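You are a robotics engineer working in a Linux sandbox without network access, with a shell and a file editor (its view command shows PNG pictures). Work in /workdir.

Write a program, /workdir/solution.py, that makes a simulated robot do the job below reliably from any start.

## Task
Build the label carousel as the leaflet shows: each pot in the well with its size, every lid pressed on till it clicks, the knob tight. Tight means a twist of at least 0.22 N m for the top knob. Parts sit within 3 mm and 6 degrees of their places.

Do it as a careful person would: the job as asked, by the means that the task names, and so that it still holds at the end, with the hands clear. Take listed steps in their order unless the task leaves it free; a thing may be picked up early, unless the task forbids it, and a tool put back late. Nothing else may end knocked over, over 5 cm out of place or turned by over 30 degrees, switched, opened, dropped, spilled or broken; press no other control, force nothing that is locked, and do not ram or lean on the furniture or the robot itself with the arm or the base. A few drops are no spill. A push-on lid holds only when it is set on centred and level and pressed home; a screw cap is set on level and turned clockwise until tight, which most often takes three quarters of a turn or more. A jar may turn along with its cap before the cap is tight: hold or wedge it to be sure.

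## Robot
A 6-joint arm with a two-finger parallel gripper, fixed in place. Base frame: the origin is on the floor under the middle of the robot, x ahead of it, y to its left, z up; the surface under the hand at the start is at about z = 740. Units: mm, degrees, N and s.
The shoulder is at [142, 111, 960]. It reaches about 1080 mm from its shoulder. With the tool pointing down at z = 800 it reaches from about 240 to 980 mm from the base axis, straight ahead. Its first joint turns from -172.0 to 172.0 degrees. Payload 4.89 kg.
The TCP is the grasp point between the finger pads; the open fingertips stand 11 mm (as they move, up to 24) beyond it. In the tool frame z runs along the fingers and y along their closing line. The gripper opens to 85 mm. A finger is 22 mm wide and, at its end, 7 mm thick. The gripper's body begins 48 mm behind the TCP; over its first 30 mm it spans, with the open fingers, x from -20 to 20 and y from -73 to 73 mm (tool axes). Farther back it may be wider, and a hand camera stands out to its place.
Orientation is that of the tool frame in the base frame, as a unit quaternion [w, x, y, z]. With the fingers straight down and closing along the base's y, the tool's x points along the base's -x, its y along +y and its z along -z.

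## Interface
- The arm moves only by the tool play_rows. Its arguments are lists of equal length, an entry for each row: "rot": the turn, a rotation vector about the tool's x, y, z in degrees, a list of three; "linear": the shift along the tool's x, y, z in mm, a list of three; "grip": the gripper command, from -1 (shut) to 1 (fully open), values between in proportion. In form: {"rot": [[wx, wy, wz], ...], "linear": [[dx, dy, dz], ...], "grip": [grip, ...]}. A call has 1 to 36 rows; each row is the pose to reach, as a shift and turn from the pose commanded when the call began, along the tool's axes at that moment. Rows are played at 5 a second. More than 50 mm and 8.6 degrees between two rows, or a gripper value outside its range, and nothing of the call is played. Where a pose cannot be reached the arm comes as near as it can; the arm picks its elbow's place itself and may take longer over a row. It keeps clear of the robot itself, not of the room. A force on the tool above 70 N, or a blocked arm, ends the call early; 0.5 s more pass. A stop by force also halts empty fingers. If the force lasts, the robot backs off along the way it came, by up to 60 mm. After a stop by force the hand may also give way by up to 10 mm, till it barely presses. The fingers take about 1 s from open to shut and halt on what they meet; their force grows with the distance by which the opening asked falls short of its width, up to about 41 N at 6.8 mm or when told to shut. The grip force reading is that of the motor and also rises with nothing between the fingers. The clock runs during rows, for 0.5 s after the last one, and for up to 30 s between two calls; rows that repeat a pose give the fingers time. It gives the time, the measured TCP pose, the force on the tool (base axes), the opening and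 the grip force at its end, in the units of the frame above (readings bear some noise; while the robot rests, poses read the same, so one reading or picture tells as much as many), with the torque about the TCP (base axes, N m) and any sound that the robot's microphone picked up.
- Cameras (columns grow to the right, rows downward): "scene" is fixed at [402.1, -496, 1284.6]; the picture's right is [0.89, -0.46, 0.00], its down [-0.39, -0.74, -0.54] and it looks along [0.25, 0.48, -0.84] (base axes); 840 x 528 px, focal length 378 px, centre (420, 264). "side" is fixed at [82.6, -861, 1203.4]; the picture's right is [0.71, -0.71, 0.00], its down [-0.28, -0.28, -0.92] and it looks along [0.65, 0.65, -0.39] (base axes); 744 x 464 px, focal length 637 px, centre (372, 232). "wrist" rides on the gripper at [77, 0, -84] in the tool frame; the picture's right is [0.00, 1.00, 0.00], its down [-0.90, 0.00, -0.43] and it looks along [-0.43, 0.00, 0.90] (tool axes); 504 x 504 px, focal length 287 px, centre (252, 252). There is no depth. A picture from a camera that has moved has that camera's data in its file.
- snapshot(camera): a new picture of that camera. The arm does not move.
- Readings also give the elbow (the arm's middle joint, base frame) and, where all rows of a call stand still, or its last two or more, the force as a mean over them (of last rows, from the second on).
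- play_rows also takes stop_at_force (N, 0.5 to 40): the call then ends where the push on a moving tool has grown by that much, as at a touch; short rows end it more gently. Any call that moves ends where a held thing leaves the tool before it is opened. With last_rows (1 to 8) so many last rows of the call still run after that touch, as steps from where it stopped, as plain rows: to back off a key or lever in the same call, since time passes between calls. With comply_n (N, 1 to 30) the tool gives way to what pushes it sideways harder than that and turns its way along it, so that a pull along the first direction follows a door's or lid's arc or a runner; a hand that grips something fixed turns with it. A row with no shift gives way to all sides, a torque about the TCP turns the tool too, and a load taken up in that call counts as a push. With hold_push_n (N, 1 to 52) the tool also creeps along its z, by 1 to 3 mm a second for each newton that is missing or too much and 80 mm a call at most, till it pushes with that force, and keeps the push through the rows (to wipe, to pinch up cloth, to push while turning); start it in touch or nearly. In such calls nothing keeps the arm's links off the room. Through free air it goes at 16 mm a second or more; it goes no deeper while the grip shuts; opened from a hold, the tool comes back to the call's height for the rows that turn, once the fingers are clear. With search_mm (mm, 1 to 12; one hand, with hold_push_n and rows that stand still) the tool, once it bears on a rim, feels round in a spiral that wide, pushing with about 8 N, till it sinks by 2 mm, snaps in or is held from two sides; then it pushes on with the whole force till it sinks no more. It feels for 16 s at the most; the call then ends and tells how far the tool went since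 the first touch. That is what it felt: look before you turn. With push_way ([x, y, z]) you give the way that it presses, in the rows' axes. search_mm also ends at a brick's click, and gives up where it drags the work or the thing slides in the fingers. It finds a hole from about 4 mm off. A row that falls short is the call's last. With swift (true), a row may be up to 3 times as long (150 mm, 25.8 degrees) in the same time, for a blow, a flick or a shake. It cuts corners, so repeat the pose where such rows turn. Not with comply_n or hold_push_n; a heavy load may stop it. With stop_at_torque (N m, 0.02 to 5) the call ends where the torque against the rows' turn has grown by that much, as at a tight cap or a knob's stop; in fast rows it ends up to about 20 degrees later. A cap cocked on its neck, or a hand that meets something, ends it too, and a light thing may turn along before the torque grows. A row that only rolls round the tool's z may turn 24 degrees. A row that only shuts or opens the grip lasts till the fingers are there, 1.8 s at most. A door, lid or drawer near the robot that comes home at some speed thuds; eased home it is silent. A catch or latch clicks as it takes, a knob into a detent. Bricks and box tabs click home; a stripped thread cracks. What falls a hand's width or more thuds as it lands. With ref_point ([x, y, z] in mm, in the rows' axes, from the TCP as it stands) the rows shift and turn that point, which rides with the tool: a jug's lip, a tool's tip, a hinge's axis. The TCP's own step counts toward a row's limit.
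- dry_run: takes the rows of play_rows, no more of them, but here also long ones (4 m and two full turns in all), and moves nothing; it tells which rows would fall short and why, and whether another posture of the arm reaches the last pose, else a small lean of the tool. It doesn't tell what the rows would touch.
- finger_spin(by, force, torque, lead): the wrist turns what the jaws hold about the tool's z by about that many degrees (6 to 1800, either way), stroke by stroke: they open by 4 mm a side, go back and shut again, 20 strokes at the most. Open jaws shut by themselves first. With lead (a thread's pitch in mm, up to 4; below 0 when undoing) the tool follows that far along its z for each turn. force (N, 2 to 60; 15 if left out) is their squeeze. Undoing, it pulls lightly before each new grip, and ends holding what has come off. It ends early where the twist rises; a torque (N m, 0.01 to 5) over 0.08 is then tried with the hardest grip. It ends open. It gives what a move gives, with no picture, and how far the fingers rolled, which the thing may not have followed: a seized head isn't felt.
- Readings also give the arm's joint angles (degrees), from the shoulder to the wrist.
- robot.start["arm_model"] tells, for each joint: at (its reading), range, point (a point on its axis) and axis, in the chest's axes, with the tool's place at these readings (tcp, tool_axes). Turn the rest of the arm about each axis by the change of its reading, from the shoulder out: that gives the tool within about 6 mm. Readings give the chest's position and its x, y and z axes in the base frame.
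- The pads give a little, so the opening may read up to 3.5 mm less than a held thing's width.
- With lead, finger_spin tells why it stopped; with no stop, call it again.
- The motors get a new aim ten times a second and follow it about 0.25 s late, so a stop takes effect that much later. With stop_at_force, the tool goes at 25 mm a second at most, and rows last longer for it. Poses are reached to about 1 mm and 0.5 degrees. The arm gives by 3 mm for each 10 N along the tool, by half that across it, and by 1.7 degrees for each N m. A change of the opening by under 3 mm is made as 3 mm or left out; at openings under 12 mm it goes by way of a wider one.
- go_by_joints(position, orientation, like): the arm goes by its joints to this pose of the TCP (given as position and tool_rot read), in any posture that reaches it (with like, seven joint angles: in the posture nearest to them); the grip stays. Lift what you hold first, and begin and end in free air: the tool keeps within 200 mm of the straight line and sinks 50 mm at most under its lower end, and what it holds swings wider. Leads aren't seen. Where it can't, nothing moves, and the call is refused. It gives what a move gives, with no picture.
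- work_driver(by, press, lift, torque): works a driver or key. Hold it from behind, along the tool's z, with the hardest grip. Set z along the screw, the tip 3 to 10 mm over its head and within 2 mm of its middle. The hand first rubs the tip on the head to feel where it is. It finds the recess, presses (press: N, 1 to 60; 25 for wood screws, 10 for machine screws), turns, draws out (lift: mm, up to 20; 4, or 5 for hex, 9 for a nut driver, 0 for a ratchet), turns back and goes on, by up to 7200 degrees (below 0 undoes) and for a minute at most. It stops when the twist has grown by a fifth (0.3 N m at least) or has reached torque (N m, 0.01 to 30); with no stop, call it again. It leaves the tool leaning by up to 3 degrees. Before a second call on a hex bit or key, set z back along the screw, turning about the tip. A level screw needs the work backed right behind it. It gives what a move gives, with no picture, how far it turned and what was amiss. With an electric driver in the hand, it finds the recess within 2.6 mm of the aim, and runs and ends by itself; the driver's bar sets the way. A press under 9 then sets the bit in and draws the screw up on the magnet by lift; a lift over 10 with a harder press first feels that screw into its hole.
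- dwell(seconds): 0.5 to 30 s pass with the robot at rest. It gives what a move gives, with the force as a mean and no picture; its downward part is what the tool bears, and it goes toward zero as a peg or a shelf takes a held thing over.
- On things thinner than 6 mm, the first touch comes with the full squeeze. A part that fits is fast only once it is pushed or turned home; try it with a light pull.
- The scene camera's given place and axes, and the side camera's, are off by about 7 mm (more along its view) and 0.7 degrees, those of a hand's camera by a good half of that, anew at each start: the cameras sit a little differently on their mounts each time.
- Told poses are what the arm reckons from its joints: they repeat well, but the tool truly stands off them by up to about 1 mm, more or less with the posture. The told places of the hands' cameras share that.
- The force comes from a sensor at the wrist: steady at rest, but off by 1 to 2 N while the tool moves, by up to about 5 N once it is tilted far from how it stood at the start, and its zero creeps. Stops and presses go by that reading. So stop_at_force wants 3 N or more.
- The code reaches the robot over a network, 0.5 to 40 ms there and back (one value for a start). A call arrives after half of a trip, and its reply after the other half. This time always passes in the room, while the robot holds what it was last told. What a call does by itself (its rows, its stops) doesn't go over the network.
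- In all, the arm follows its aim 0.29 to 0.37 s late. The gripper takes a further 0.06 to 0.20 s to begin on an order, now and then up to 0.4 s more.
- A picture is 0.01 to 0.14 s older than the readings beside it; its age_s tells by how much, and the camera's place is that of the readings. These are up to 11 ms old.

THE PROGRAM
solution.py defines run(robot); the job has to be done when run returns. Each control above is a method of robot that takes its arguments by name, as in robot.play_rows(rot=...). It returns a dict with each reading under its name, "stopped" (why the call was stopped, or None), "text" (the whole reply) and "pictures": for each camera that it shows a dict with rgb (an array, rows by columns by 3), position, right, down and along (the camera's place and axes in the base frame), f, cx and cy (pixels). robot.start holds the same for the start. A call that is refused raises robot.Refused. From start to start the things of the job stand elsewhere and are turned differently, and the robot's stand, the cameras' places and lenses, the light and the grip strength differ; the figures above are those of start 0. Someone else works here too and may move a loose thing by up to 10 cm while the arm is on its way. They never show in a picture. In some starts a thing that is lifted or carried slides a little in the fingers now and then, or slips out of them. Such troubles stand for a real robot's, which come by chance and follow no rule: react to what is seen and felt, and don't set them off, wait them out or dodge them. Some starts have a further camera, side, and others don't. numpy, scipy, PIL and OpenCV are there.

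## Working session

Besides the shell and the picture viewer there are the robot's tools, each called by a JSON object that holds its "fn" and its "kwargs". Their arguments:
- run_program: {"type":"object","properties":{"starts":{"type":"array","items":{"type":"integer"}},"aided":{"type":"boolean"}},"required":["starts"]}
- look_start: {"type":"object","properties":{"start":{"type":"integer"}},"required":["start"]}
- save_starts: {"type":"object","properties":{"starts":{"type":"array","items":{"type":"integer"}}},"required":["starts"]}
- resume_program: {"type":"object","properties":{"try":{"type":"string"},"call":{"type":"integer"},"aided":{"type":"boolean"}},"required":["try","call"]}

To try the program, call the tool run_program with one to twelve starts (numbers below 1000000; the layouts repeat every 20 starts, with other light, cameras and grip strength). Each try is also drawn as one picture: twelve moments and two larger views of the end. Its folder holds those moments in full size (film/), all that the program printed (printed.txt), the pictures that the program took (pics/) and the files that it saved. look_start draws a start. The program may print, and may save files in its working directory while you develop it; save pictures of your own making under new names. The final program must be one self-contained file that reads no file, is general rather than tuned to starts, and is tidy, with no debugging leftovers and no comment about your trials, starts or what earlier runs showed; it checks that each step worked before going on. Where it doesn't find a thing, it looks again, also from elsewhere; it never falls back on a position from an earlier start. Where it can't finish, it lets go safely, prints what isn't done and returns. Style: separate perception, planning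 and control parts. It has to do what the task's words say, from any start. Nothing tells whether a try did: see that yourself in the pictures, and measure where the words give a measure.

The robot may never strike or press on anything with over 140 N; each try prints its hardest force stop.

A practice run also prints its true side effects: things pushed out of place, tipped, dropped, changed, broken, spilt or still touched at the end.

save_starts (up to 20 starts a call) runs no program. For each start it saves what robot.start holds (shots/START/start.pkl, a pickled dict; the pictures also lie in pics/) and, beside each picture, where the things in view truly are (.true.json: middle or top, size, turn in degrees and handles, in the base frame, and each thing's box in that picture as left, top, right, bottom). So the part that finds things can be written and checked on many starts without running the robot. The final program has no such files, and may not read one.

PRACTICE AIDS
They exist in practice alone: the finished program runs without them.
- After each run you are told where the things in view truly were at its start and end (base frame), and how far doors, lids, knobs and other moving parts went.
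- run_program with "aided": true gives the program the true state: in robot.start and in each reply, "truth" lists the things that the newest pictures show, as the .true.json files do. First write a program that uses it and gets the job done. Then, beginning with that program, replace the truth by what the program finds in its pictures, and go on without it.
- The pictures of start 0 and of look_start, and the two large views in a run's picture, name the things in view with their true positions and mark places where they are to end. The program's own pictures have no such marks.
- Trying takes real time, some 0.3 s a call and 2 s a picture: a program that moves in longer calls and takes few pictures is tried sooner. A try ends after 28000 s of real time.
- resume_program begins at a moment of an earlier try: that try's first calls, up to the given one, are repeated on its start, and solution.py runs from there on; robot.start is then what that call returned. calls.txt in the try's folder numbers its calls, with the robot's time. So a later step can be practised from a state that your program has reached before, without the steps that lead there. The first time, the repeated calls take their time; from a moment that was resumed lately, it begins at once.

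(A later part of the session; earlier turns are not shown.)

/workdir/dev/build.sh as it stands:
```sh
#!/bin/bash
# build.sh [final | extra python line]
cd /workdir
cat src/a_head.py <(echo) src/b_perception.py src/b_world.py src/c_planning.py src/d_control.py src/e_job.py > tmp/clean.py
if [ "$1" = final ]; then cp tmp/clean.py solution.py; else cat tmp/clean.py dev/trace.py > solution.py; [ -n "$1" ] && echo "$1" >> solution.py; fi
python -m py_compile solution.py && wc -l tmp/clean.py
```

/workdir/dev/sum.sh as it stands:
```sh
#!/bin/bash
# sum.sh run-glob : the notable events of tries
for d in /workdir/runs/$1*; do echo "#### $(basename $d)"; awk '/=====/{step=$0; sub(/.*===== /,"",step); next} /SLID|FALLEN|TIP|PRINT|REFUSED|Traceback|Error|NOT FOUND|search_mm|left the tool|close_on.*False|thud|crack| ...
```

{"fn": "run_program", "kwargs": {"starts": [21,23,26,28]}}

```text
start 21: the program ran to its end; ended at 300 s after 157 calls; force stops 0; side effects: none; picture: runs/021_start21/film.png
truly, at the start (base frame, mm): carousel foot middle [545.0, -331.0, 804.0], turned -95.0 degrees; upper tier middle [762.0, -334.0, 762.0], turned -86.0 degrees; label pot middle [605.0, -85.0, 762.0], turned -109.0 degrees; label pot middle [525.0, -167.0, 762.0], turned -75.0 degrees; label pot middle [685.0, -3.0, 762.0], turned -90.0 degrees; label pot middle [525.0, -3.0, 762.0], turned -108.0 degrees; label pot middle [685.0, -85.0, 762.0], turned -94.0 degrees; label pot middle [525.0, -85.0, 762.0], turned -75.0 degrees; label pot middle [605.0, -167.0, 762.0], turned -106.0 degrees; label pot middle [605.0, -3.0, 762.0], turned -67.0 degrees; collar middle [525.0, -493.0, 748.0], turned -90.0 degrees; pot lid middle [525.0, -575.0, 749.0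], turned 180.0 degrees; pot lid middle [525.0, -657.0, 749.0], turned 180.0 degrees; pot lid middle [605.0, -493.0, 749.0], turned 180.0 degrees; pot lid middle [605.0, -575.0, 749.0], turned 180.0 degrees; pot lid middle [605.0, -657.0, 749.0], turned 180.0 degrees
truly, at the end (base frame, mm): carousel foot middle [545.0, -331.0, 804.0], turned -95.0 degrees; upper tier middle [762.0, -334.0, 762.0], turned -86.0 degrees; label pot middle [605.0, -85.0, 762.0], turned -109.0 degrees; label pot middle [525.0, -167.0, 762.0], turned -75.0 degrees; label pot middle [581.0, -374.0, 772.0], turned -154.0 degrees; label pot middle [525.0, -3.0, 762.0], turned -108.0 degrees; label pot middle [685.0, -85.0, 762.0], turned -94.0 degrees; label pot middle [525.0, -85.0, 762.0], turned -75.0 degrees; label pot middle [605.0, -167.0, 762.0], turned -106.0 degrees; label pot middle [605.0, -3.0, 762.0], turned -67.0 degrees; collar middle [525.0, -493.0, 748.0], turned -90.0 degrees; pot lid middle [525.0, -575.0, 749.0], turned 180.0 degrees; pot lid middle [525.0, -657.0, 749.0], turned 180.0 degrees; pot lid middle [581.0, -374.0, 788.0], turned -171.0 degrees; pot lid middle [605.0, -575.0, 749.0], turned 180.0 degrees; pot lid middle [605.0, -657.0, 749.0], turned 180.0 degrees
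The carousel is built.
clock 300.1 calls 157 cpu 34

start 23: the program ran to its end; ended at 300 s after 160 calls; force stops 0; side effects: none; picture: runs/021_start23/film.png
truly, at the start (base frame, mm): carousel foot middle [613.0, -287.0, 804.0], turned -92.0 degrees; upper tier middle [820.0, -284.0, 762.0], turned -93.0 degrees; label pot middle [630.0, -30.0, 762.0], turned -114.0 degrees; label pot middle [543.0, -105.0, 762.0], turned -80.0 degrees; label pot middle [717.0, 44.0, 762.0], turned -95.0 degrees; label pot middle [557.0, 58.0, 762.0], turned -113.0 degrees; label pot middle [710.0, -37.0, 762.0], turned -99.0 degrees; label pot middle [550.0, -24.0, 762.0], turned -80.0 degrees; label pot middle [623.0, -112.0, 762.0], turned -111.0 degrees; label pot middle [637.0, 51.0, 762.0], turned -72.0 degrees; collar middle [591.0, -442.0, 748.0], turned -90.0 degrees; pot lid middle [592.0, -524.0, 749.0], turned -180.0 degrees; pot lid middle [592.0, -606.0, 749.0], turned -180.0 degrees; pot lid middle [671.0, -442.0, 749.0], turned -180.0 degrees; pot lid middle [672.0, -524.0, 749.0], turned -180.0 degrees; pot lid middle [672.0, -606.0, 749.0], turned -180.0 degrees
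truly, at the end (base frame, mm): carousel foot middle [613.0, -287.0, 804.0], turned -92.0 degrees; upper tier middle [820.0, -284.0, 762.0], turned -93.0 degrees; label pot middle [630.0, -30.0, 762.0], turned -114.0 degrees; label pot middle [543.0, -105.0, 762.0], turned -80.0 degrees; label pot middle [652.0, -329.0, 772.0], turned -145.0 degrees; label pot middle [557.0, 58.0, 762.0], turned -113.0 degrees; label pot middle [710.0, -37.0, 762.0], turned -99.0 degrees; label pot middle [550.0, -24.0, 762.0], turned -80.0 degrees; label pot middle [623.0, -112.0, 762.0], turned -111.0 degrees; label pot middle [637.0, 51.0, 762.0], turned -72.0 degrees; collar middle [591.0, -442.0, 748.0], turned -90.0 degrees; pot lid middle [652.0, -329.0, 788.0], turned 178.0 degrees; pot lid middle [592.0, -606.0, 749.0], turned -180.0 degrees; pot lid middle [671.0, -442.0, 749.0], turned -180.0 degrees; pot lid middle [672.0, -524.0, 749.0], turned -180.0 degrees; pot lid middle [672.0, -606.0, 749.0], turned -180.0 degrees
The carousel is built.
clock 299.8 calls 160 cpu 33

start 26: the program ran to its end; ended at 304 s after 159 calls; force stops 0; side effects: none; picture: runs/021_start26/film.png
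truly, at the start (base frame, mm): carousel foot middle [588.0, -389.0, 804.0], turned -86.0 degrees; upper tier middle [807.0, -370.0, 762.0], turned -88.0 degrees; label pot middle [655.0, -135.0, 762.0], turned -109.0 degrees; label pot middle [575.0, -217.0, 762.0], turned -75.0 degrees; label pot middle [735.0, -53.0, 762.0], turned -90.0 degrees; label pot middle [575.0, -53.0, 762.0], turned -108.0 degrees; label pot middle [735.0, -135.0, 762.0], turned -94.0 degrees; label pot middle [575.0, -135.0, 762.0], turned -75.0 degrees; label pot middle [655.0, -217.0, 762.0], turned -106.0 degrees; label pot middle [655.0, -53.0, 762.0], turned -67.0 degrees; collar middle [575.0, -543.0, 748.0], turned -90.0 degrees; pot lid middle [575.0, -625.0, 749.0], turned 180.0 degrees; pot lid middle [575.0, -707.0, 749.0], turned 180.0 degrees; pot lid middle [655.0, -543.0, 749.0], turned 180.0 degrees; pot lid middle [655.0, -625.0, 749.0], turned 180.0 degrees; pot lid middle [655.0, -707.0, 749.0], turned 180.0 degrees
truly, at the end (base frame, mm): carousel foot middle [588.0, -389.0, 804.0], turned -86.0 degrees; upper tier middle [807.0, -370.0, 762.0], turned -88.0 degrees; label pot middle [655.0, -135.0, 762.0], turned -109.0 degrees; label pot middle [575.0, -217.0, 762.0], turned -75.0 degrees; label pot middle [631.0, -427.0, 772.0], turned 163.0 degrees; label pot middle [575.0, -53.0, 762.0], turned -108.0 degrees; label pot middle [735.0, -135.0, 762.0], turned -94.0 degrees; label pot middle [575.0, -135.0, 762.0], turned -75.0 degrees; label pot middle [655.0, -217.0, 762.0], turned -106.0 degrees; label pot middle [655.0, -53.0, 762.0], turned -67.0 degrees; collar middle [575.0, -543.0, 748.0], turned -90.0 degrees; pot lid middle [575.0, -625.0, 749.0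], turned 180.0 degrees; pot lid middle [575.0, -707.0, 749.0], turned 180.0 degrees; pot lid middle [631.0, -427.0, 788.0], turned 144.0 degrees; pot lid middle [655.0, -625.0, 749.0], turned 180.0 degrees; pot lid middle [655.0, -707.0, 749.0], turned 180.0 degrees
The carousel is built.
clock 304.1 calls 159 cpu 36

start 28: the program ran to its end; ended at 307 s after 159 calls; force stops 0; side effects: none; picture: runs/021_start28/film.png
truly, at the start (base frame, mm): carousel foot middle [427.0, 539.0, 804.0], turned 2.0 degrees; upper tier middle [429.0, 751.0, 762.0], turned 4.0 degrees; label pot middle [185.0, 605.0, 762.0], turned -19.0 degrees; label pot middle [267.0, 525.0, 762.0], turned 15.0 degrees; label pot middle [103.0, 685.0, 762.0], turned 0.0 degrees; label pot middle [103.0, 525.0, 762.0], turned -18.0 degrees; label pot middle [185.0, 685.0, 762.0], turned -4.0 degrees; label pot middle [185.0, 525.0, 762.0], turned 15.0 degrees; label pot middle [267.0, 605.0, 762.0], turned -16.0 degrees; label pot middle [103.0, 605.0, 762.0], turned 23.0 degrees; collar middle [587.0, 527.0, 748.0], turned -4.0 degrees; pot lid middle [669.0, 521.0, 749.0], turned -94.0 degrees; pot lid middle [750.0, 516.0, 749.0], turned -94.0 degrees; pot lid middle [592.0, 607.0, 749.0], turned -94.0 degrees; pot lid middle [674.0, 601.0, 749.0], turned -94.0 degrees; pot lid middle [756.0, 596.0, 749.0], turned -94.0 degrees
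truly, at the end (base frame, mm): carousel foot middle [427.0, 539.0, 804.0], turned 2.0 degrees; upper tier middle [429.0, 751.0, 762.0], turned 4.0 degrees; label pot middle [185.0, 605.0, 762.0], turned -19.0 degrees; label pot middle [267.0, 525.0, 762.0], turned 15.0 degrees; label pot middle [466.0, 581.0, 772.0], turned -62.0 degrees; label pot middle [103.0, 525.0, 762.0], turned -18.0 degrees; label pot middle [185.0, 685.0, 762.0], turned -4.0 degrees; label pot middle [185.0, 525.0, 762.0], turned 15.0 degrees; label pot middle [267.0, 605.0, 762.0], turned -16.0 degrees; label pot middle [103.0, 605.0, 762.0], turned 23.0 degrees; collar middle [587.0, 527.0, 748.0], turned -4.0 degrees; pot lid middle [466.0, 581.0, 788.0], turned -96.0 degrees; pot lid middle [750.0, 516.0, 749.0], turned -94.0 degrees; pot lid middle [592.0, 607.0, 749.0], turned -94.0 degrees; pot lid middle [674.0, 601.0, 749.0], turned -94.0 degrees; pot lid middle [756.0, 596.0, 749.0], turned -94.0 degrees
The carousel is built.
clock 306.5 calls 159 cpu 37
```

```bash
cd /workdir; dev/sum.sh 021 190 | head -70
```

```text
#### 021_start21
finding the parts: [ 20   35.2] fit <find_plate> pics[20] [ 761.6 -334.2  740.4    3.6    0.     0. ] d[ 2.  -1.9  0.6 -1.4  0.   0. ] s0.90 (0.0s)
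flip blue: [ 33   55.2] plan_tipping TIP blue pot upset 0.0 hold [  0.    0.5 -38.   -0.    0.3   0.1] -> [ 364.8 -445.9  778.3 -143.1   37.2  -49.6] (0.0s)
flip blue: [ 43   78.2] search_fallen FALLEN blue pot upset 90.0 [ 364.4 -442.1  737.8   34.5    0.     0. ] (4.5s)
flip blue: [ 48   93.0] plan_tipping TIP blue pot upset 90.0 hold [ -0.8   0.6 -37.4  -0.   -0.   -0.2] -> [ 368.3 -443.   774.9 -143.1   37.2  -49.6] (0.0s)
blue pot: [ 57  110.7] search_fallen FALLEN blue pot upset 180.0 [ 377.4 -435.7  738.9    0.    -0.7    0.1] (4.5s)
blue pot: [ 62  123.2] plan_tipping TIP blue pot upset 180.0 hold [ -0.1   0.5 -37.5  -0.    0.3   0.3] -> [ 365.2 -445.7  778.1 -143.1   37.2  -49.6] (0.0s)
blue pot: [ 71  142.7] search_fallen FALLEN blue pot upset 90.0 [ 364.  -442.7  737.3  215.4    0.     0. ] (4.4s)
blue pot: [ 76  157.4] plan_tipping TIP blue pot upset 90.0 hold [ -0.7   0.6 -37.1   0.    0.1  -0.1] -> [ 368.5 -442.9  774.9 -143.1   37.2  -49.6] (0.0s)
flip lid: [107  207.9] plan_tipping TIP lid upset 0.0 hold [-11.8   0.7 -22.6   0.   -0.1  45. ] -> [ 362.1 -447.6  765.5 -143.1   42.   -56. ] (0.0s)
lid of the blue pot: [117  229.0] search_fallen FALLEN lid upset 180.0 [ 365.8 -444.8  740.3    0.    -1.1   -3.3] (5.2s)
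lid of the blue pot: [125  245.6] plan_tipping TIP lid upset 180.0 hold [-10.1   0.4 -25.3  -0.    0.1  45. ] -> [ 360.8 -449.   768.  -143.1   42.   -56. ] (0.0s)
lid of the blue pot: [156  298.3] PRINT The carousel is built.
1.0 
clock 300.1 calls 157 cpu 34
#### 021_start23
finding the parts: [ 18   27.3] fit <find_plate> pics[18] [ 820.3 -283.5  740.1   -3.1    0.     0. ] d[ 2.5 -1.5 -0.7 -3.1  0.   0. ] s0.38 (0.0s)
finding the parts: [ 20   33.9] fit <find_plate> pics[20] [ 819.1 -284.6  742.    -3.4    0.     0. ] d[ 1.6 -1.   1.1  1.6  0.   0. ] s0.92 (0.0s)
flip blue: [ 33   54.4] plan_tipping TIP blue pot upset 0.0 hold [ -0.3  -0.3 -38.1   0.   -0.1  -0.1] -> [ 442.6 -415.3  779.2 -134.3   44.4  -43.3] (0.0s)
flip blue: [ 43   77.0] search_fallen FALLEN blue pot upset 90.0 [ 449.  -418.9  739.    49.2    0.     0. ] (4.0s)
flip blue: [ 48   90.9] plan_tipping TIP blue pot upset 90.0 hold [ -0.6  -0.4 -37.9   0.    0.3   0.1] -> [ 445.9 -412.3  776.5 -134.3   44.4  -43.3] (0.0s)
blue pot: [ 57  108.7] search_fallen FALLEN blue pot upset 180.0 [ 448.2 -408.8  743.2    0.     0.6   -1. ] (4.0s)
blue pot: [ 62  120.5] plan_tipping TIP blue pot upset 180.0 hold [ -0.5  -0.7 -37.7  -0.   -1.4   0.2] -> [ 442.7 -415.1  778.9 -134.3   44.4  -43.3] (0.0s)
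blue pot: [ 71  139.8] search_fallen FALLEN blue pot upset 90.0 [ 441.  -420.1  738.5   45.1    0.     0. ] (4.2s)
blue pot: [ 79  158.0] plan_tipping TIP blue pot upset 90.0 hold [ -1.6  -0.5 -37.4  -0.   -0.1   0.1] -> [ 445.9 -412.2  775.4 -134.3   44.4  -43.3] (0.0s)
flip lid: [110  210.0] plan_tipping TIP lid upset 0.0 hold [-11.5   0.1 -23.8  -0.   -0.   44.9] -> [ 439.7 -417.8  767.2 -134.3   50.1  -48.9] (0.0s)
lid of the blue pot: [120  230.9] search_fallen FALLEN lid upset 180.0 [ 444.1 -416.2  741.2    0.    -0.5   -3.6] (4.5s)
lid of the blue pot: [128  246.0] plan_tipping TIP lid upset 180.0 hold [ -9.9   0.2 -25.1   0.    0.1  44.9] -> [ 439.1 -418.2  769.2 -134.3   50.1  -48.9] (0.0s)
lid of the blue pot: [159  298.1] PRINT The carousel is built.
0.8 
clock 299.8 calls 160 cpu 33
#### 021_start26
finding the parts: [ 18   27.7] fit <find_plate> pics[18] [ 806.4 -370.1  740.6    2.5    0.     0. ] d[2.5 1.9 0.5 2.5 0.  0. ] s0.32 (0.0s)
finding the parts: [ 20   34.4] fit <find_plate> pics[20] [ 806.4 -370.3  741.2    2.1    0.     0. ] d[-0.1  1.8  1.   2.1  0.   0. ] s0.90 (0.0s)
flip blue: [ 31   51.0] plan_tipping TIP blue pot upset 0.0 hold [ -0.5  -0.5 -37.8  -0.   -0.   -0.1] -> [ 429.  -531.8  778.2 -140.7   39.3  -47.9] (0.0s)
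flip blue: [ 41   74.1] search_fallen FALLEN blue pot upset 0.0 [ 612.6 -435.9  766.3    0.    -6.     3.2] (4.3s)
flip blue: [ 45   85.2] search_fallen FALLEN blue pot upset 90.0 [ 431.1 -533.6  738.1   42.7    0.     0. ] (4.2s)
flip blue: [ 50   98.2] plan_tipping TIP blue pot upset 90.0 hold [ -0.3  -0.6 -37.5   0.    0.    0.1] -> [ 432.8 -528.8  776.  -140.7   39.3  -47.9] (0.0s)
blue pot: [ 59  116.1] search_fallen FALLEN blue pot upset 180.0 [ 437.5 -532.9  740.3    0.     1.    -0.5] (3.9s)
blue pot: [ 64  127.8] plan_tipping TIP blue pot upset 180.0 hold [ -0.7  -0.6 -37.5  -0.   -0.7  -0.6] -> [ 429.  -531.7  777.8 -140.7   39.3  -47.9] (0.0s)
blue pot: [ 73  147.4] search_fallen FALLEN blue pot upset 90.0 [ 425.2 -532.4  737.4  216.7    0.     0. ] (4.1s)
blue pot: [ 79  163.0] plan_tipping TIP blue pot upset 90.0 hold [ -0.1  -0.7 -37.3   0.   -0.1   0.1] -> [ 433.1 -528.7  776.1 -140.7   39.3  -47.9] (0.0s)
flip lid: [110  213.3] plan_tipping TIP lid upset 0.0 hold [-11.7  -0.3 -23.3  -0.    0.3  44.9] -> [ 426.1 -534.   766.2 -140.7   44.4  -54.1] (0.0s)
lid of the blue pot: [120  234.9] search_fallen FALLEN lid upset 180.0 [ 429.  -529.2  740.9    0.     0.2   -3.7] (4.3s)
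lid of the blue pot: [128  250.7] plan_tipping TIP lid upset 180.0 hold [-11.8  -0.5 -23.3   0.    0.   45. ] -> [ 426.2 -534.1  766.1 -140.7   44.4  -54.1] (0.0s)
lid of the blue pot: [158  302.4] PRINT The carousel is built.
1.3 
clock 304.1 calls 159 cpu 36
#### 021_start28
finding the parts: [ 18   29.2] fit <find_plate> pics[18] [427.9 750.3 740.5  94.5   0.    0. ] d[ 1.3  3.6  1.  -0.5  0.   0. ] s0.33 (0.0s)
finding the parts: [ 20   35.5] fit <find_plate> pics[20] [428.  750.2 740.   93.7   0.    0. ] d[-1.7  2.1  0.5 -1.3  0.   0. ] s0.92 (0.0s)
flip blue: [ 33   55.8] plan_tipping TIP blue pot upset 0.0 hold [ -0.6   0.5 -38.3  -0.    0.1   0. ] -> [562.4 373.3 777.7 -49.1  46.9  40.6] (0.0s)
flip blue: [ 43   78.4] search_fallen blue pot NOT FOUND wide (4.4s)
flip blue: [ 45   85.8] search_fallen FALLEN blue pot upset 90.0 [563.5 378.5 736.5 133.1   0.    0. ] (4.1s)
flip blue: [ 50   98.7] plan_tipping TIP blue pot upset 90.0 hold [ -0.5   0.5 -37.7  -0.   -0.2   0.3] -> [559.  377.  775.3 -49.1  46.9  40.6] (0.0s)
blue pot: [ 59  116.6] search_fallen FALLEN blue pot upset 180.0 [562.7 369.1 741.3   0.    0.7  -0.9] (4.2s)
blue pot: [ 64  128.2] plan_tipping TIP blue pot upset 180.0 hold [  0.1   0.4 -37.8   0.   -0.1   0.9] -> [561.8 374.  778.4 -49.1  46.9  40.6] (0.0s)
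blue pot: [ 73  148.2] search_fallen FALLEN blue pot upset 90.0 [562.7 372.2 737.  311.4   0.    0. ] (4.4s)
blue pot: [ 78  162.6] plan_tipping TIP blue pot upset 90.0 hold [ -0.5   0.8 -37.    0.    0.   -0.1] -> [558.5 377.3 774.9 -49.1  46.9  40.6] (0.0s)
flip lid: [109  215.1] plan_tipping TIP lid upset 0.0 hold [-14.3   1.3 -21.1   0.    0.1  45.1] -> [563.  371.3 762.4 -49.1  52.9  45.8] (0.0s)
lid of the blue pot: [119  236.1] search_fallen FALLEN lid upset 180.0 [560.8 376.1 740.3   0.    3.1  -0.1] (4.6s)
lid of the blue pot: [127  252.2] plan_tipping TIP lid upset 180.0 hold [-10.6   0.  -25.2  -0.    0.   45.1] -> [565.7 370.1 767.3 -49.1  52.9  45.8] (0.0s)
lid of the blue pot: [158  304.8] PRINT The carousel is built.
0.7 
clock 306.5 calls 159 cpu 37
```

```bash
cd /workdir; mkdir -p tmp/src_v021; cp src/*.py tmp/src_v021/; dev/build.sh 'DROP=dict(pot=.12,lid=.12,collar=.7,knob=.7,tier=.5)'
```

```text
1554 tmp/clean.py
```

{"fn": "run_program", "kwargs": {"starts": [22,24,25,27,29,30]}}

```text
start 22: the program ran to its end; ended at 1052 s after 558 calls; force stops 0; side effects: none; picture: runs/022_start22/film.png
truly, at the start (base frame, mm): carousel foot middle [591.0, -388.0, 804.0], turned -92.0 degrees; upper tier middle [805.0, -376.0, 762.0], turned -83.0 degrees; label pot middle [655.0, -135.0, 762.0], turned -109.0 degrees; label pot middle [575.0, -217.0, 762.0], turned -75.0 degrees; label pot middle [735.0, -53.0, 762.0], turned -90.0 degrees; label pot middle [575.0, -53.0, 762.0], turned -108.0 degrees; label pot middle [735.0, -135.0, 762.0], turned -94.0 degrees; label pot middle [575.0, -135.0, 762.0], turned -75.0 degrees; label pot middle [655.0, -217.0, 762.0], turned -106.0 degrees; label pot middle [655.0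, -53.0, 762.0], turned -67.0 degrees; collar middle [575.0, -543.0, 748.0], turned -90.0 degrees; pot lid middle [575.0, -625.0, 749.0], turned 180.0 degrees; pot lid middle [575.0, -707.0, 749.0], turned 180.0 degrees; pot lid middle [655.0, -543.0, 749.0], turned 180.0 degrees; pot lid middle [655.0, -625.0, 749.0], turned 180.0 degrees; pot lid middle [655.0, -707.0, 749.0], turned 180.0 degrees
truly, at the end (base frame, mm): carousel foot middle [590.0, -389.0, 804.0], turned -92.0 degrees; upper tier middle [590.0, -389.0, 828.0], turned -90.0 degrees; label pot middle [553.0, -349.0, 772.0], turned -109.0 degrees; label pot middle [550.0, -427.0, 772.0], turned -76.0 degrees; label pot middle [629.0, -430.0, 772.0], turned -54.0 degrees; label pot middle [631.0, -351.0, 772.0], turned -108.0 degrees; label pot middle [550.0, -349.0, 828.0], turned -94.0 degrees; label pot middle [550.0, -428.0, 828.0], turned -75.0 degrees; label pot middle [630.0, -429.0, 828.0], turned -105.0 degrees; label pot middle [630.0, -349.0, 828.0], turned -67.0 degrees; collar middle [590.0, -388.0, 854.0], turned -64.0 degrees; pot lid middle [550.0, -427.0, 788.0], turned 180.0 degrees; pot lid middle [630.0, -429.0, 844.0], turned 173.0 degrees; pot lid middle [629.0, -430.0, 788.0], turned -150.0 degrees; pot lid middle [631.0, -351.0, 788.0], turned 179.0 degrees; pot lid middle [630.0, -349.0, 844.0], turned 180.0 degrees
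lid of the red pot: the move was stopped (test drop)
collar: the move was stopped (test drop)
knob: the move was stopped (test drop)
knob: the knob could not be taken
The carousel is built.
clock 1051.8 calls 558 cpu 52

start 24: the program ran to its end; ended at 885 s after 480 calls; force stops 0; side effects: none; picture: runs/022_start24/film.png
truly, at the start (base frame, mm): carousel foot middle [644.0, -281.0, 804.0], turned -88.0 degrees; upper tier middle [860.0, -281.0, 762.0], turned -94.0 degrees; label pot middle [705.0, -35.0, 762.0], turned -109.0 degrees; label pot middle [625.0, -117.0, 762.0], turned -75.0 degrees; label pot middle [785.0, 47.0, 762.0], turned -90.0 degrees; label pot middle [625.0, 47.0, 762.0], turned -108.0 degrees; label pot middle [785.0, -35.0, 762.0], turned -94.0 degrees; label pot middle [625.0, -35.0, 762.0], turned -75.0 degrees; label pot middle [705.0, -117.0, 762.0], turned -106.0 degrees; label pot middle [705.0, 47.0, 762.0], turned -67.0 degrees; collar middle [625.0, -443.0, 748.0], turned -90.0 degrees; pot lid middle [625.0, -525.0, 749.0], turned 180.0 degrees; pot lid middle [625.0, -607.0, 749.0], turned 180.0 degrees; pot lid middle [705.0, -443.0, 749.0], turned 180.0 degrees; pot lid middle [705.0, -525.0, 749.0], turned 180.0 degrees; pot lid middle [705.0, -607.0, 749.0], turned 180.0 degrees
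truly, at the end (base frame, mm): carousel foot middle [644.0, -281.0, 804.0], turned -88.0 degrees; upper tier middle [644.0, -281.0, 828.0], turned -88.0 degrees; label pot middle [603.0, -244.0, 772.0], turned -109.0 degrees; label pot middle [607.0, -322.0, 772.0], turned -75.0 degrees; label pot middle [686.0, -319.0, 772.0], turned -90.0 degrees; label pot middle [682.0, -241.0, 772.0], turned -108.0 degrees; label pot middle [602.0, -243.0, 828.0], turned -95.0 degrees; label pot middle [606.0, -321.0, 828.0], turned -80.0 degrees; label pot middle [685.0, -320.0, 828.0], turned -106.0 degrees; label pot middle [683.0, -240.0, 828.0], turned -67.0 degrees; collar middle [643.0, -281.0, 854.0], turned -90.0 degrees; pot lid middle [686.0, -319.0, 788.0], turned 171.0 degrees; pot lid middle [682.0, -241.0, 788.0], turned 142.0 degrees; pot lid middle [607.0, -322.0, 788.0], turned 158.0 degrees; pot lid middle [603.0, -244.0, 788.0], turned -148.0 degrees; pot lid middle [606.0, -321.0, 844.0], turned -178.0 degrees
lid of the yellow pot: the move was stopped (test drop)
knob: the move was stopped (test drop)
purple pot: the move was stopped (test drop)
lid of the orange pot: the move was stopped (test drop)
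The carousel is built.
clock 885.0 calls 480 cpu 31

start 25: the program ran to its end; ended at 867 s after 451 calls; force stops 0; side effects: none; picture: runs/022_start25/film.png
truly, at the start (base frame, mm): carousel foot middle [375.0, 503.0, 804.0], turned -2.0 degrees; upper tier middle [382.0, 715.0, 762.0], turned 2.0 degrees; label pot middle [132.0, 534.0, 762.0], turned -22.0 degrees; label pot middle [209.0, 449.0, 762.0], turned 11.0 degrees; label pot middle [55.0, 619.0, 762.0], turned -4.0 degrees; label pot middle [45.0, 459.0, 762.0], turned -22.0 degrees; label pot middle [137.0, 614.0, 762.0], turned -8.0 degrees; label pot middle [127.0, 454.0, 762.0], turned 11.0 degrees; label pot middle [214.0, 529.0, 762.0], turned -19.0 degrees; label pot middle [50.0, 539.0, 762.0], turned 19.0 degrees; collar middle [550.0, 449.0, 748.0], turned 3.0 degrees; pot lid middle [632.0, 453.0, 749.0], turned -87.0 degrees; pot lid middle [714.0, 456.0, 749.0], turned -87.0 degrees; pot lid middle [546.0, 529.0, 749.0], turned -87.0 degrees; pot lid middle [628.0, 533.0, 749.0], turned -87.0 degrees; pot lid middle [710.0, 536.0, 749.0], turned -87.0 degrees
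truly, at the end (base frame, mm): carousel foot middle [375.0, 503.0, 804.0], turned -2.0 degrees; upper tier middle [375.0, 503.0, 828.0], turned -2.0 degrees; label pot middle [334.0, 466.0, 772.0], turned -22.0 degrees; label pot middle [412.0, 462.0, 772.0], turned 11.0 degrees; label pot middle [415.0, 541.0, 772.0], turned 119.0 degrees; label pot middle [337.0, 544.0, 772.0], turned -21.0 degrees; label pot middle [335.0, 465.0, 828.0], turned -8.0 degrees; label pot middle [414.0, 463.0, 828.0], turned 11.0 degrees; label pot middle [417.0, 542.0, 828.0], turned -19.0 degrees; label pot middle [337.0, 543.0, 828.0], turned 22.0 degrees; collar middle [376.0, 503.0, 854.0], turned 1.0 degrees; pot lid middle [412.0, 462.0, 788.0], turned -86.0 degrees; pot lid middle [417.0, 542.0, 844.0], turned -92.0 degrees; pot lid middle [415.0, 541.0, 788.0], turned -58.0 degrees; pot lid middle [334.0, 466.0, 788.0], turned -87.0 degrees; pot lid middle [337.0, 543.0, 844.0], turned -87.0 degrees
blue pot: the move was stopped (test drop)
knob: the move was stopped (test drop)
lid of the pink pot: the move was stopped (test drop)
The carousel is built.
clock 866.8 calls 451 cpu 28

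start 27: the program ran to its end; ended at 893 s after 456 calls; force stops 0; side effects: none; picture: runs/022_start27/film.png
truly, at the start (base frame, mm): carousel foot middle [335.0, 506.0, 804.0], turned 4.0 degrees; upper tier middle [334.0, 726.0, 762.0], turned -6.0 degrees; label pot middle [85.0, 555.0, 762.0], turned -19.0 degrees; label pot middle [167.0, 475.0, 762.0], turned 15.0 degrees; label pot middle [3.0, 635.0, 762.0], turned 0.0 degrees; label pot middle [3.0, 475.0, 762.0], turned -18.0 degrees; label pot middle [85.0, 635.0, 762.0], turned -4.0 degrees; label pot middle [85.0, 475.0, 762.0], turned 15.0 degrees; label pot middle [167.0, 555.0, 762.0], turned -16.0 degrees; label pot middle [3.0, 555.0, 762.0], turned 23.0 degrees; collar middle [493.0, 475.0, 748.0], turned 0.0 degrees; pot lid middle [575.0, 475.0, 749.0], turned -90.0 degrees; pot lid middle [657.0, 475.0, 749.0], turned -90.0 degrees; pot lid middle [493.0, 555.0, 749.0], turned -90.0 degrees; pot lid middle [575.0, 555.0, 749.0], turned -90.0 degrees; pot lid middle [657.0, 555.0, 749.0], turned -90.0 degrees
truly, at the end (base frame, mm): carousel foot middle [335.0, 506.0, 804.0], turned 4.0 degrees; upper tier middle [335.0, 506.0, 828.0], turned 5.0 degrees; label pot middle [299.0, 464.0, 772.0], turned -19.0 degrees; label pot middle [378.0, 470.0, 772.0], turned 15.0 degrees; label pot middle [372.0, 549.0, 772.0], turned -2.0 degrees; label pot middle [293.0, 543.0, 772.0], turned -19.0 degrees; label pot middle [298.0, 464.0, 828.0], turned 4.0 degrees; label pot middle [377.0, 470.0, 828.0], turned 16.0 degrees; label pot middle [371.0, 549.0, 828.0], turned -15.0 degrees; label pot middle [293.0, 542.0, 828.0], turned 12.0 degrees; collar middle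 [335.0, 506.0, 854.0], turned -12.0 degrees; pot lid middle [372.0, 549.0, 788.0], turned -90.0 degrees; pot lid middle [299.0, 464.0, 788.0], turned -120.0 degrees; pot lid middle [378.0, 470.0, 788.0], turned -112.0 degrees; pot lid middle [293.0, 543.0, 788.0], turned -90.0 degrees; pot lid middle [377.0, 470.0, 844.0], turned -90.0 degrees
blue pot: the move was stopped (test drop)
yellow pot: the move was stopped (test drop)
collar: the move was stopped (test drop)
knob: the move was stopped (test drop)
teal pot: the move was stopped (test drop)
The carousel is built.
clock 892.5 calls 456 cpu 26

start 29: the program ran to its end; ended at 1519 s after 697 calls; force stops 0; side effects: none; picture: runs/022_start29/film.png
truly, at the start (base frame, mm): carousel foot middle [591.0, -375.0, 804.0], turned -87.0 degrees; upper tier middle [841.0, -379.0, 762.0], turned -84.0 degrees; label pot middle [655.0, -135.0, 762.0], turned -109.0 degrees; label pot middle [575.0, -217.0, 762.0], turned -75.0 degrees; label pot middle [735.0, -53.0, 762.0], turned -90.0 degrees; label pot middle [575.0, -53.0, 762.0], turned -108.0 degrees; label pot middle [735.0, -135.0, 762.0], turned -94.0 degrees; label pot middle [575.0, -135.0, 762.0], turned -75.0 degrees; label pot middle [655.0, -217.0, 762.0], turned -106.0 degrees; label pot middle [655.0, -53.0, 762.0], turned -67.0 degrees; collar middle [575.0, -543.0, 748.0], turned -90.0 degrees; pot lid middle [575.0, -625.0, 749.0], turned 180.0 degrees; pot lid middle [575.0, -707.0, 749.0], turned 180.0 degrees; pot lid middle [655.0, -543.0, 749.0], turned 180.0 degrees; pot lid middle [655.0, -625.0, 749.0], turned 180.0 degrees; pot lid middle [655.0, -707.0, 749.0], turned 180.0 degrees
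truly, at the end (base frame, mm): carousel foot middle [592.0, -375.0, 804.0], turned -87.0 degrees; upper tier middle [592.0, -375.0, 828.0], turned -87.0 degrees; label pot middle [550.0, -338.0, 772.0], turned -108.0 degrees; label pot middle [555.0, -417.0, 772.0], turned -76.0 degrees; label pot middle [634.0, -413.0, 772.0], turned -91.0 degrees; label pot middle [629.0, -334.0, 772.0], turned -108.0 degrees; label pot middle [735.0, -135.0, 762.0], turned -94.0 degrees; label pot middle [575.0, -135.0, 762.0], turned -75.0 degrees; label pot middle [692.0, -292.0, 763.0], turned 176.0 degrees; label pot middle [655.0, -53.0, 762.0], turned -67.0 degrees; collar middle [591.0, -375.0, 854.0], turned -93.0 degrees; pot lid middle [555.0, -417.0, 788.0], turned 180.0 degrees; pot lid middle [575.0, -707.0, 749.0], turned -180.0 degrees; pot lid middle [634.0, -413.0, 788.0], turned 150.0 degrees; pot lid middle [629.0, -334.0, 788.0], turned -180.0 degrees; pot lid middle [655.0, -707.0, 749.0], turned -180.0 degrees
lid of the yellow pot: the move was stopped (test drop)
upper tier: the move was stopped (test drop)
collar: the move was stopped (test drop)
knob: the move was stopped (test drop)
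pink pot: the move was stopped (test drop)
pink pot: the pink pot could not be taken
pink pot: the pink pot could not be taken
pink pot: the pink pot could not be taken
pink pot: the pink pot could not be taken
pink pot: the pink pot could not be taken
pink pot: the pink pot could not be taken
Stopped: 7 attempts failed. Not done: pink pot, purple pot, teal pot, orange pot, lid of the pink pot, lid of the purple pot, lid of the teal pot, lid of the orange pot.
clock 1519.1 calls 697 cpu 273

start 30: the program ran to its end; ended at 1275 s after 698 calls; force stops 0; side effects: none; picture: runs/022_start30/film.png
truly, at the start (base frame, mm): carousel foot middle [437.0, 496.0, 804.0], turned 1.0 degrees; upper tier middle [430.0, 725.0, 762.0], turned 1.0 degrees; label pot middle [186.0, 553.0, 762.0], turned -17.0 degrees; label pot middle [271.0, 476.0, 762.0], turned 17.0 degrees; label pot middle [102.0, 630.0, 762.0], turned 2.0 degrees; label pot middle [107.0, 470.0, 762.0], turned -16.0 degrees; label pot middle [183.0, 633.0, 762.0], turned -2.0 degrees; label pot middle [189.0, 473.0, 762.0], turned 17.0 degrees; label pot middle [268.0, 556.0, 762.0], turned -14.0 degrees; label pot middle [104.0, 550.0, 762.0], turned 25.0 degrees; collar middle [593.0, 475.0, 748.0], turned 0.0 degrees; pot lid middle [675.0, 475.0, 749.0], turned -90.0 degrees; pot lid middle [757.0, 475.0, 749.0], turned -90.0 degrees; pot lid middle [593.0, 555.0, 749.0], turned -90.0 degrees; pot lid middle [675.0, 555.0, 749.0], turned -90.0 degrees; pot lid middle [757.0, 555.0, 749.0], turned -90.0 degrees
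truly, at the end (base frame, mm): carousel foot middle [431.0, 493.0, 804.0], turned 1.0 degrees; upper tier middle [431.0, 493.0, 828.0], turned -1.0 degrees; label pot middle [392.0, 453.0, 772.0], turned -16.0 degrees; label pot middle [471.0, 455.0, 772.0], turned 17.0 degrees; label pot middle [469.0, 533.0, 772.0], turned 29.0 degrees; label pot middle [391.0, 532.0, 772.0], turned -18.0 degrees; label pot middle [390.0, 454.0, 828.0], turned -82.0 degrees; label pot middle [471.0, 454.0, 828.0], turned 5.0 degrees; label pot middle [472.0, 533.0, 828.0], turned -25.0 degrees; label pot middle [392.0, 534.0, 828.0], turned 16.0 degrees; collar middle [430.0, 493.0, 854.0], turned -4.0 degrees; pot lid middle [471.0, 455.0, 788.0], turned -90.0 degrees; pot lid middle [472.0, 533.0, 844.0], turned -98.0 degrees; pot lid middle [469.0, 533.0, 788.0], turned -157.0 degrees; pot lid middle [391.0, 532.0, 788.0], turned -92.0 degrees; pot lid middle [392.0, 534.0, 844.0], turned -90.0 degrees
blue pot: the move was stopped (test drop)
lid of the blue pot: the move was stopped (test drop)
upper tier: the move was stopped (test drop)
collar: the move was stopped (test drop)
knob: the move was stopped (test drop)
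knob: the knob could not be found
knob: the knob has slipped out
knob: the knob does not go in
knob: the knob does not go in
orange pot: the move was stopped (test drop)
The carousel is built.
clock 1275.1 calls 698 cpu 85
```

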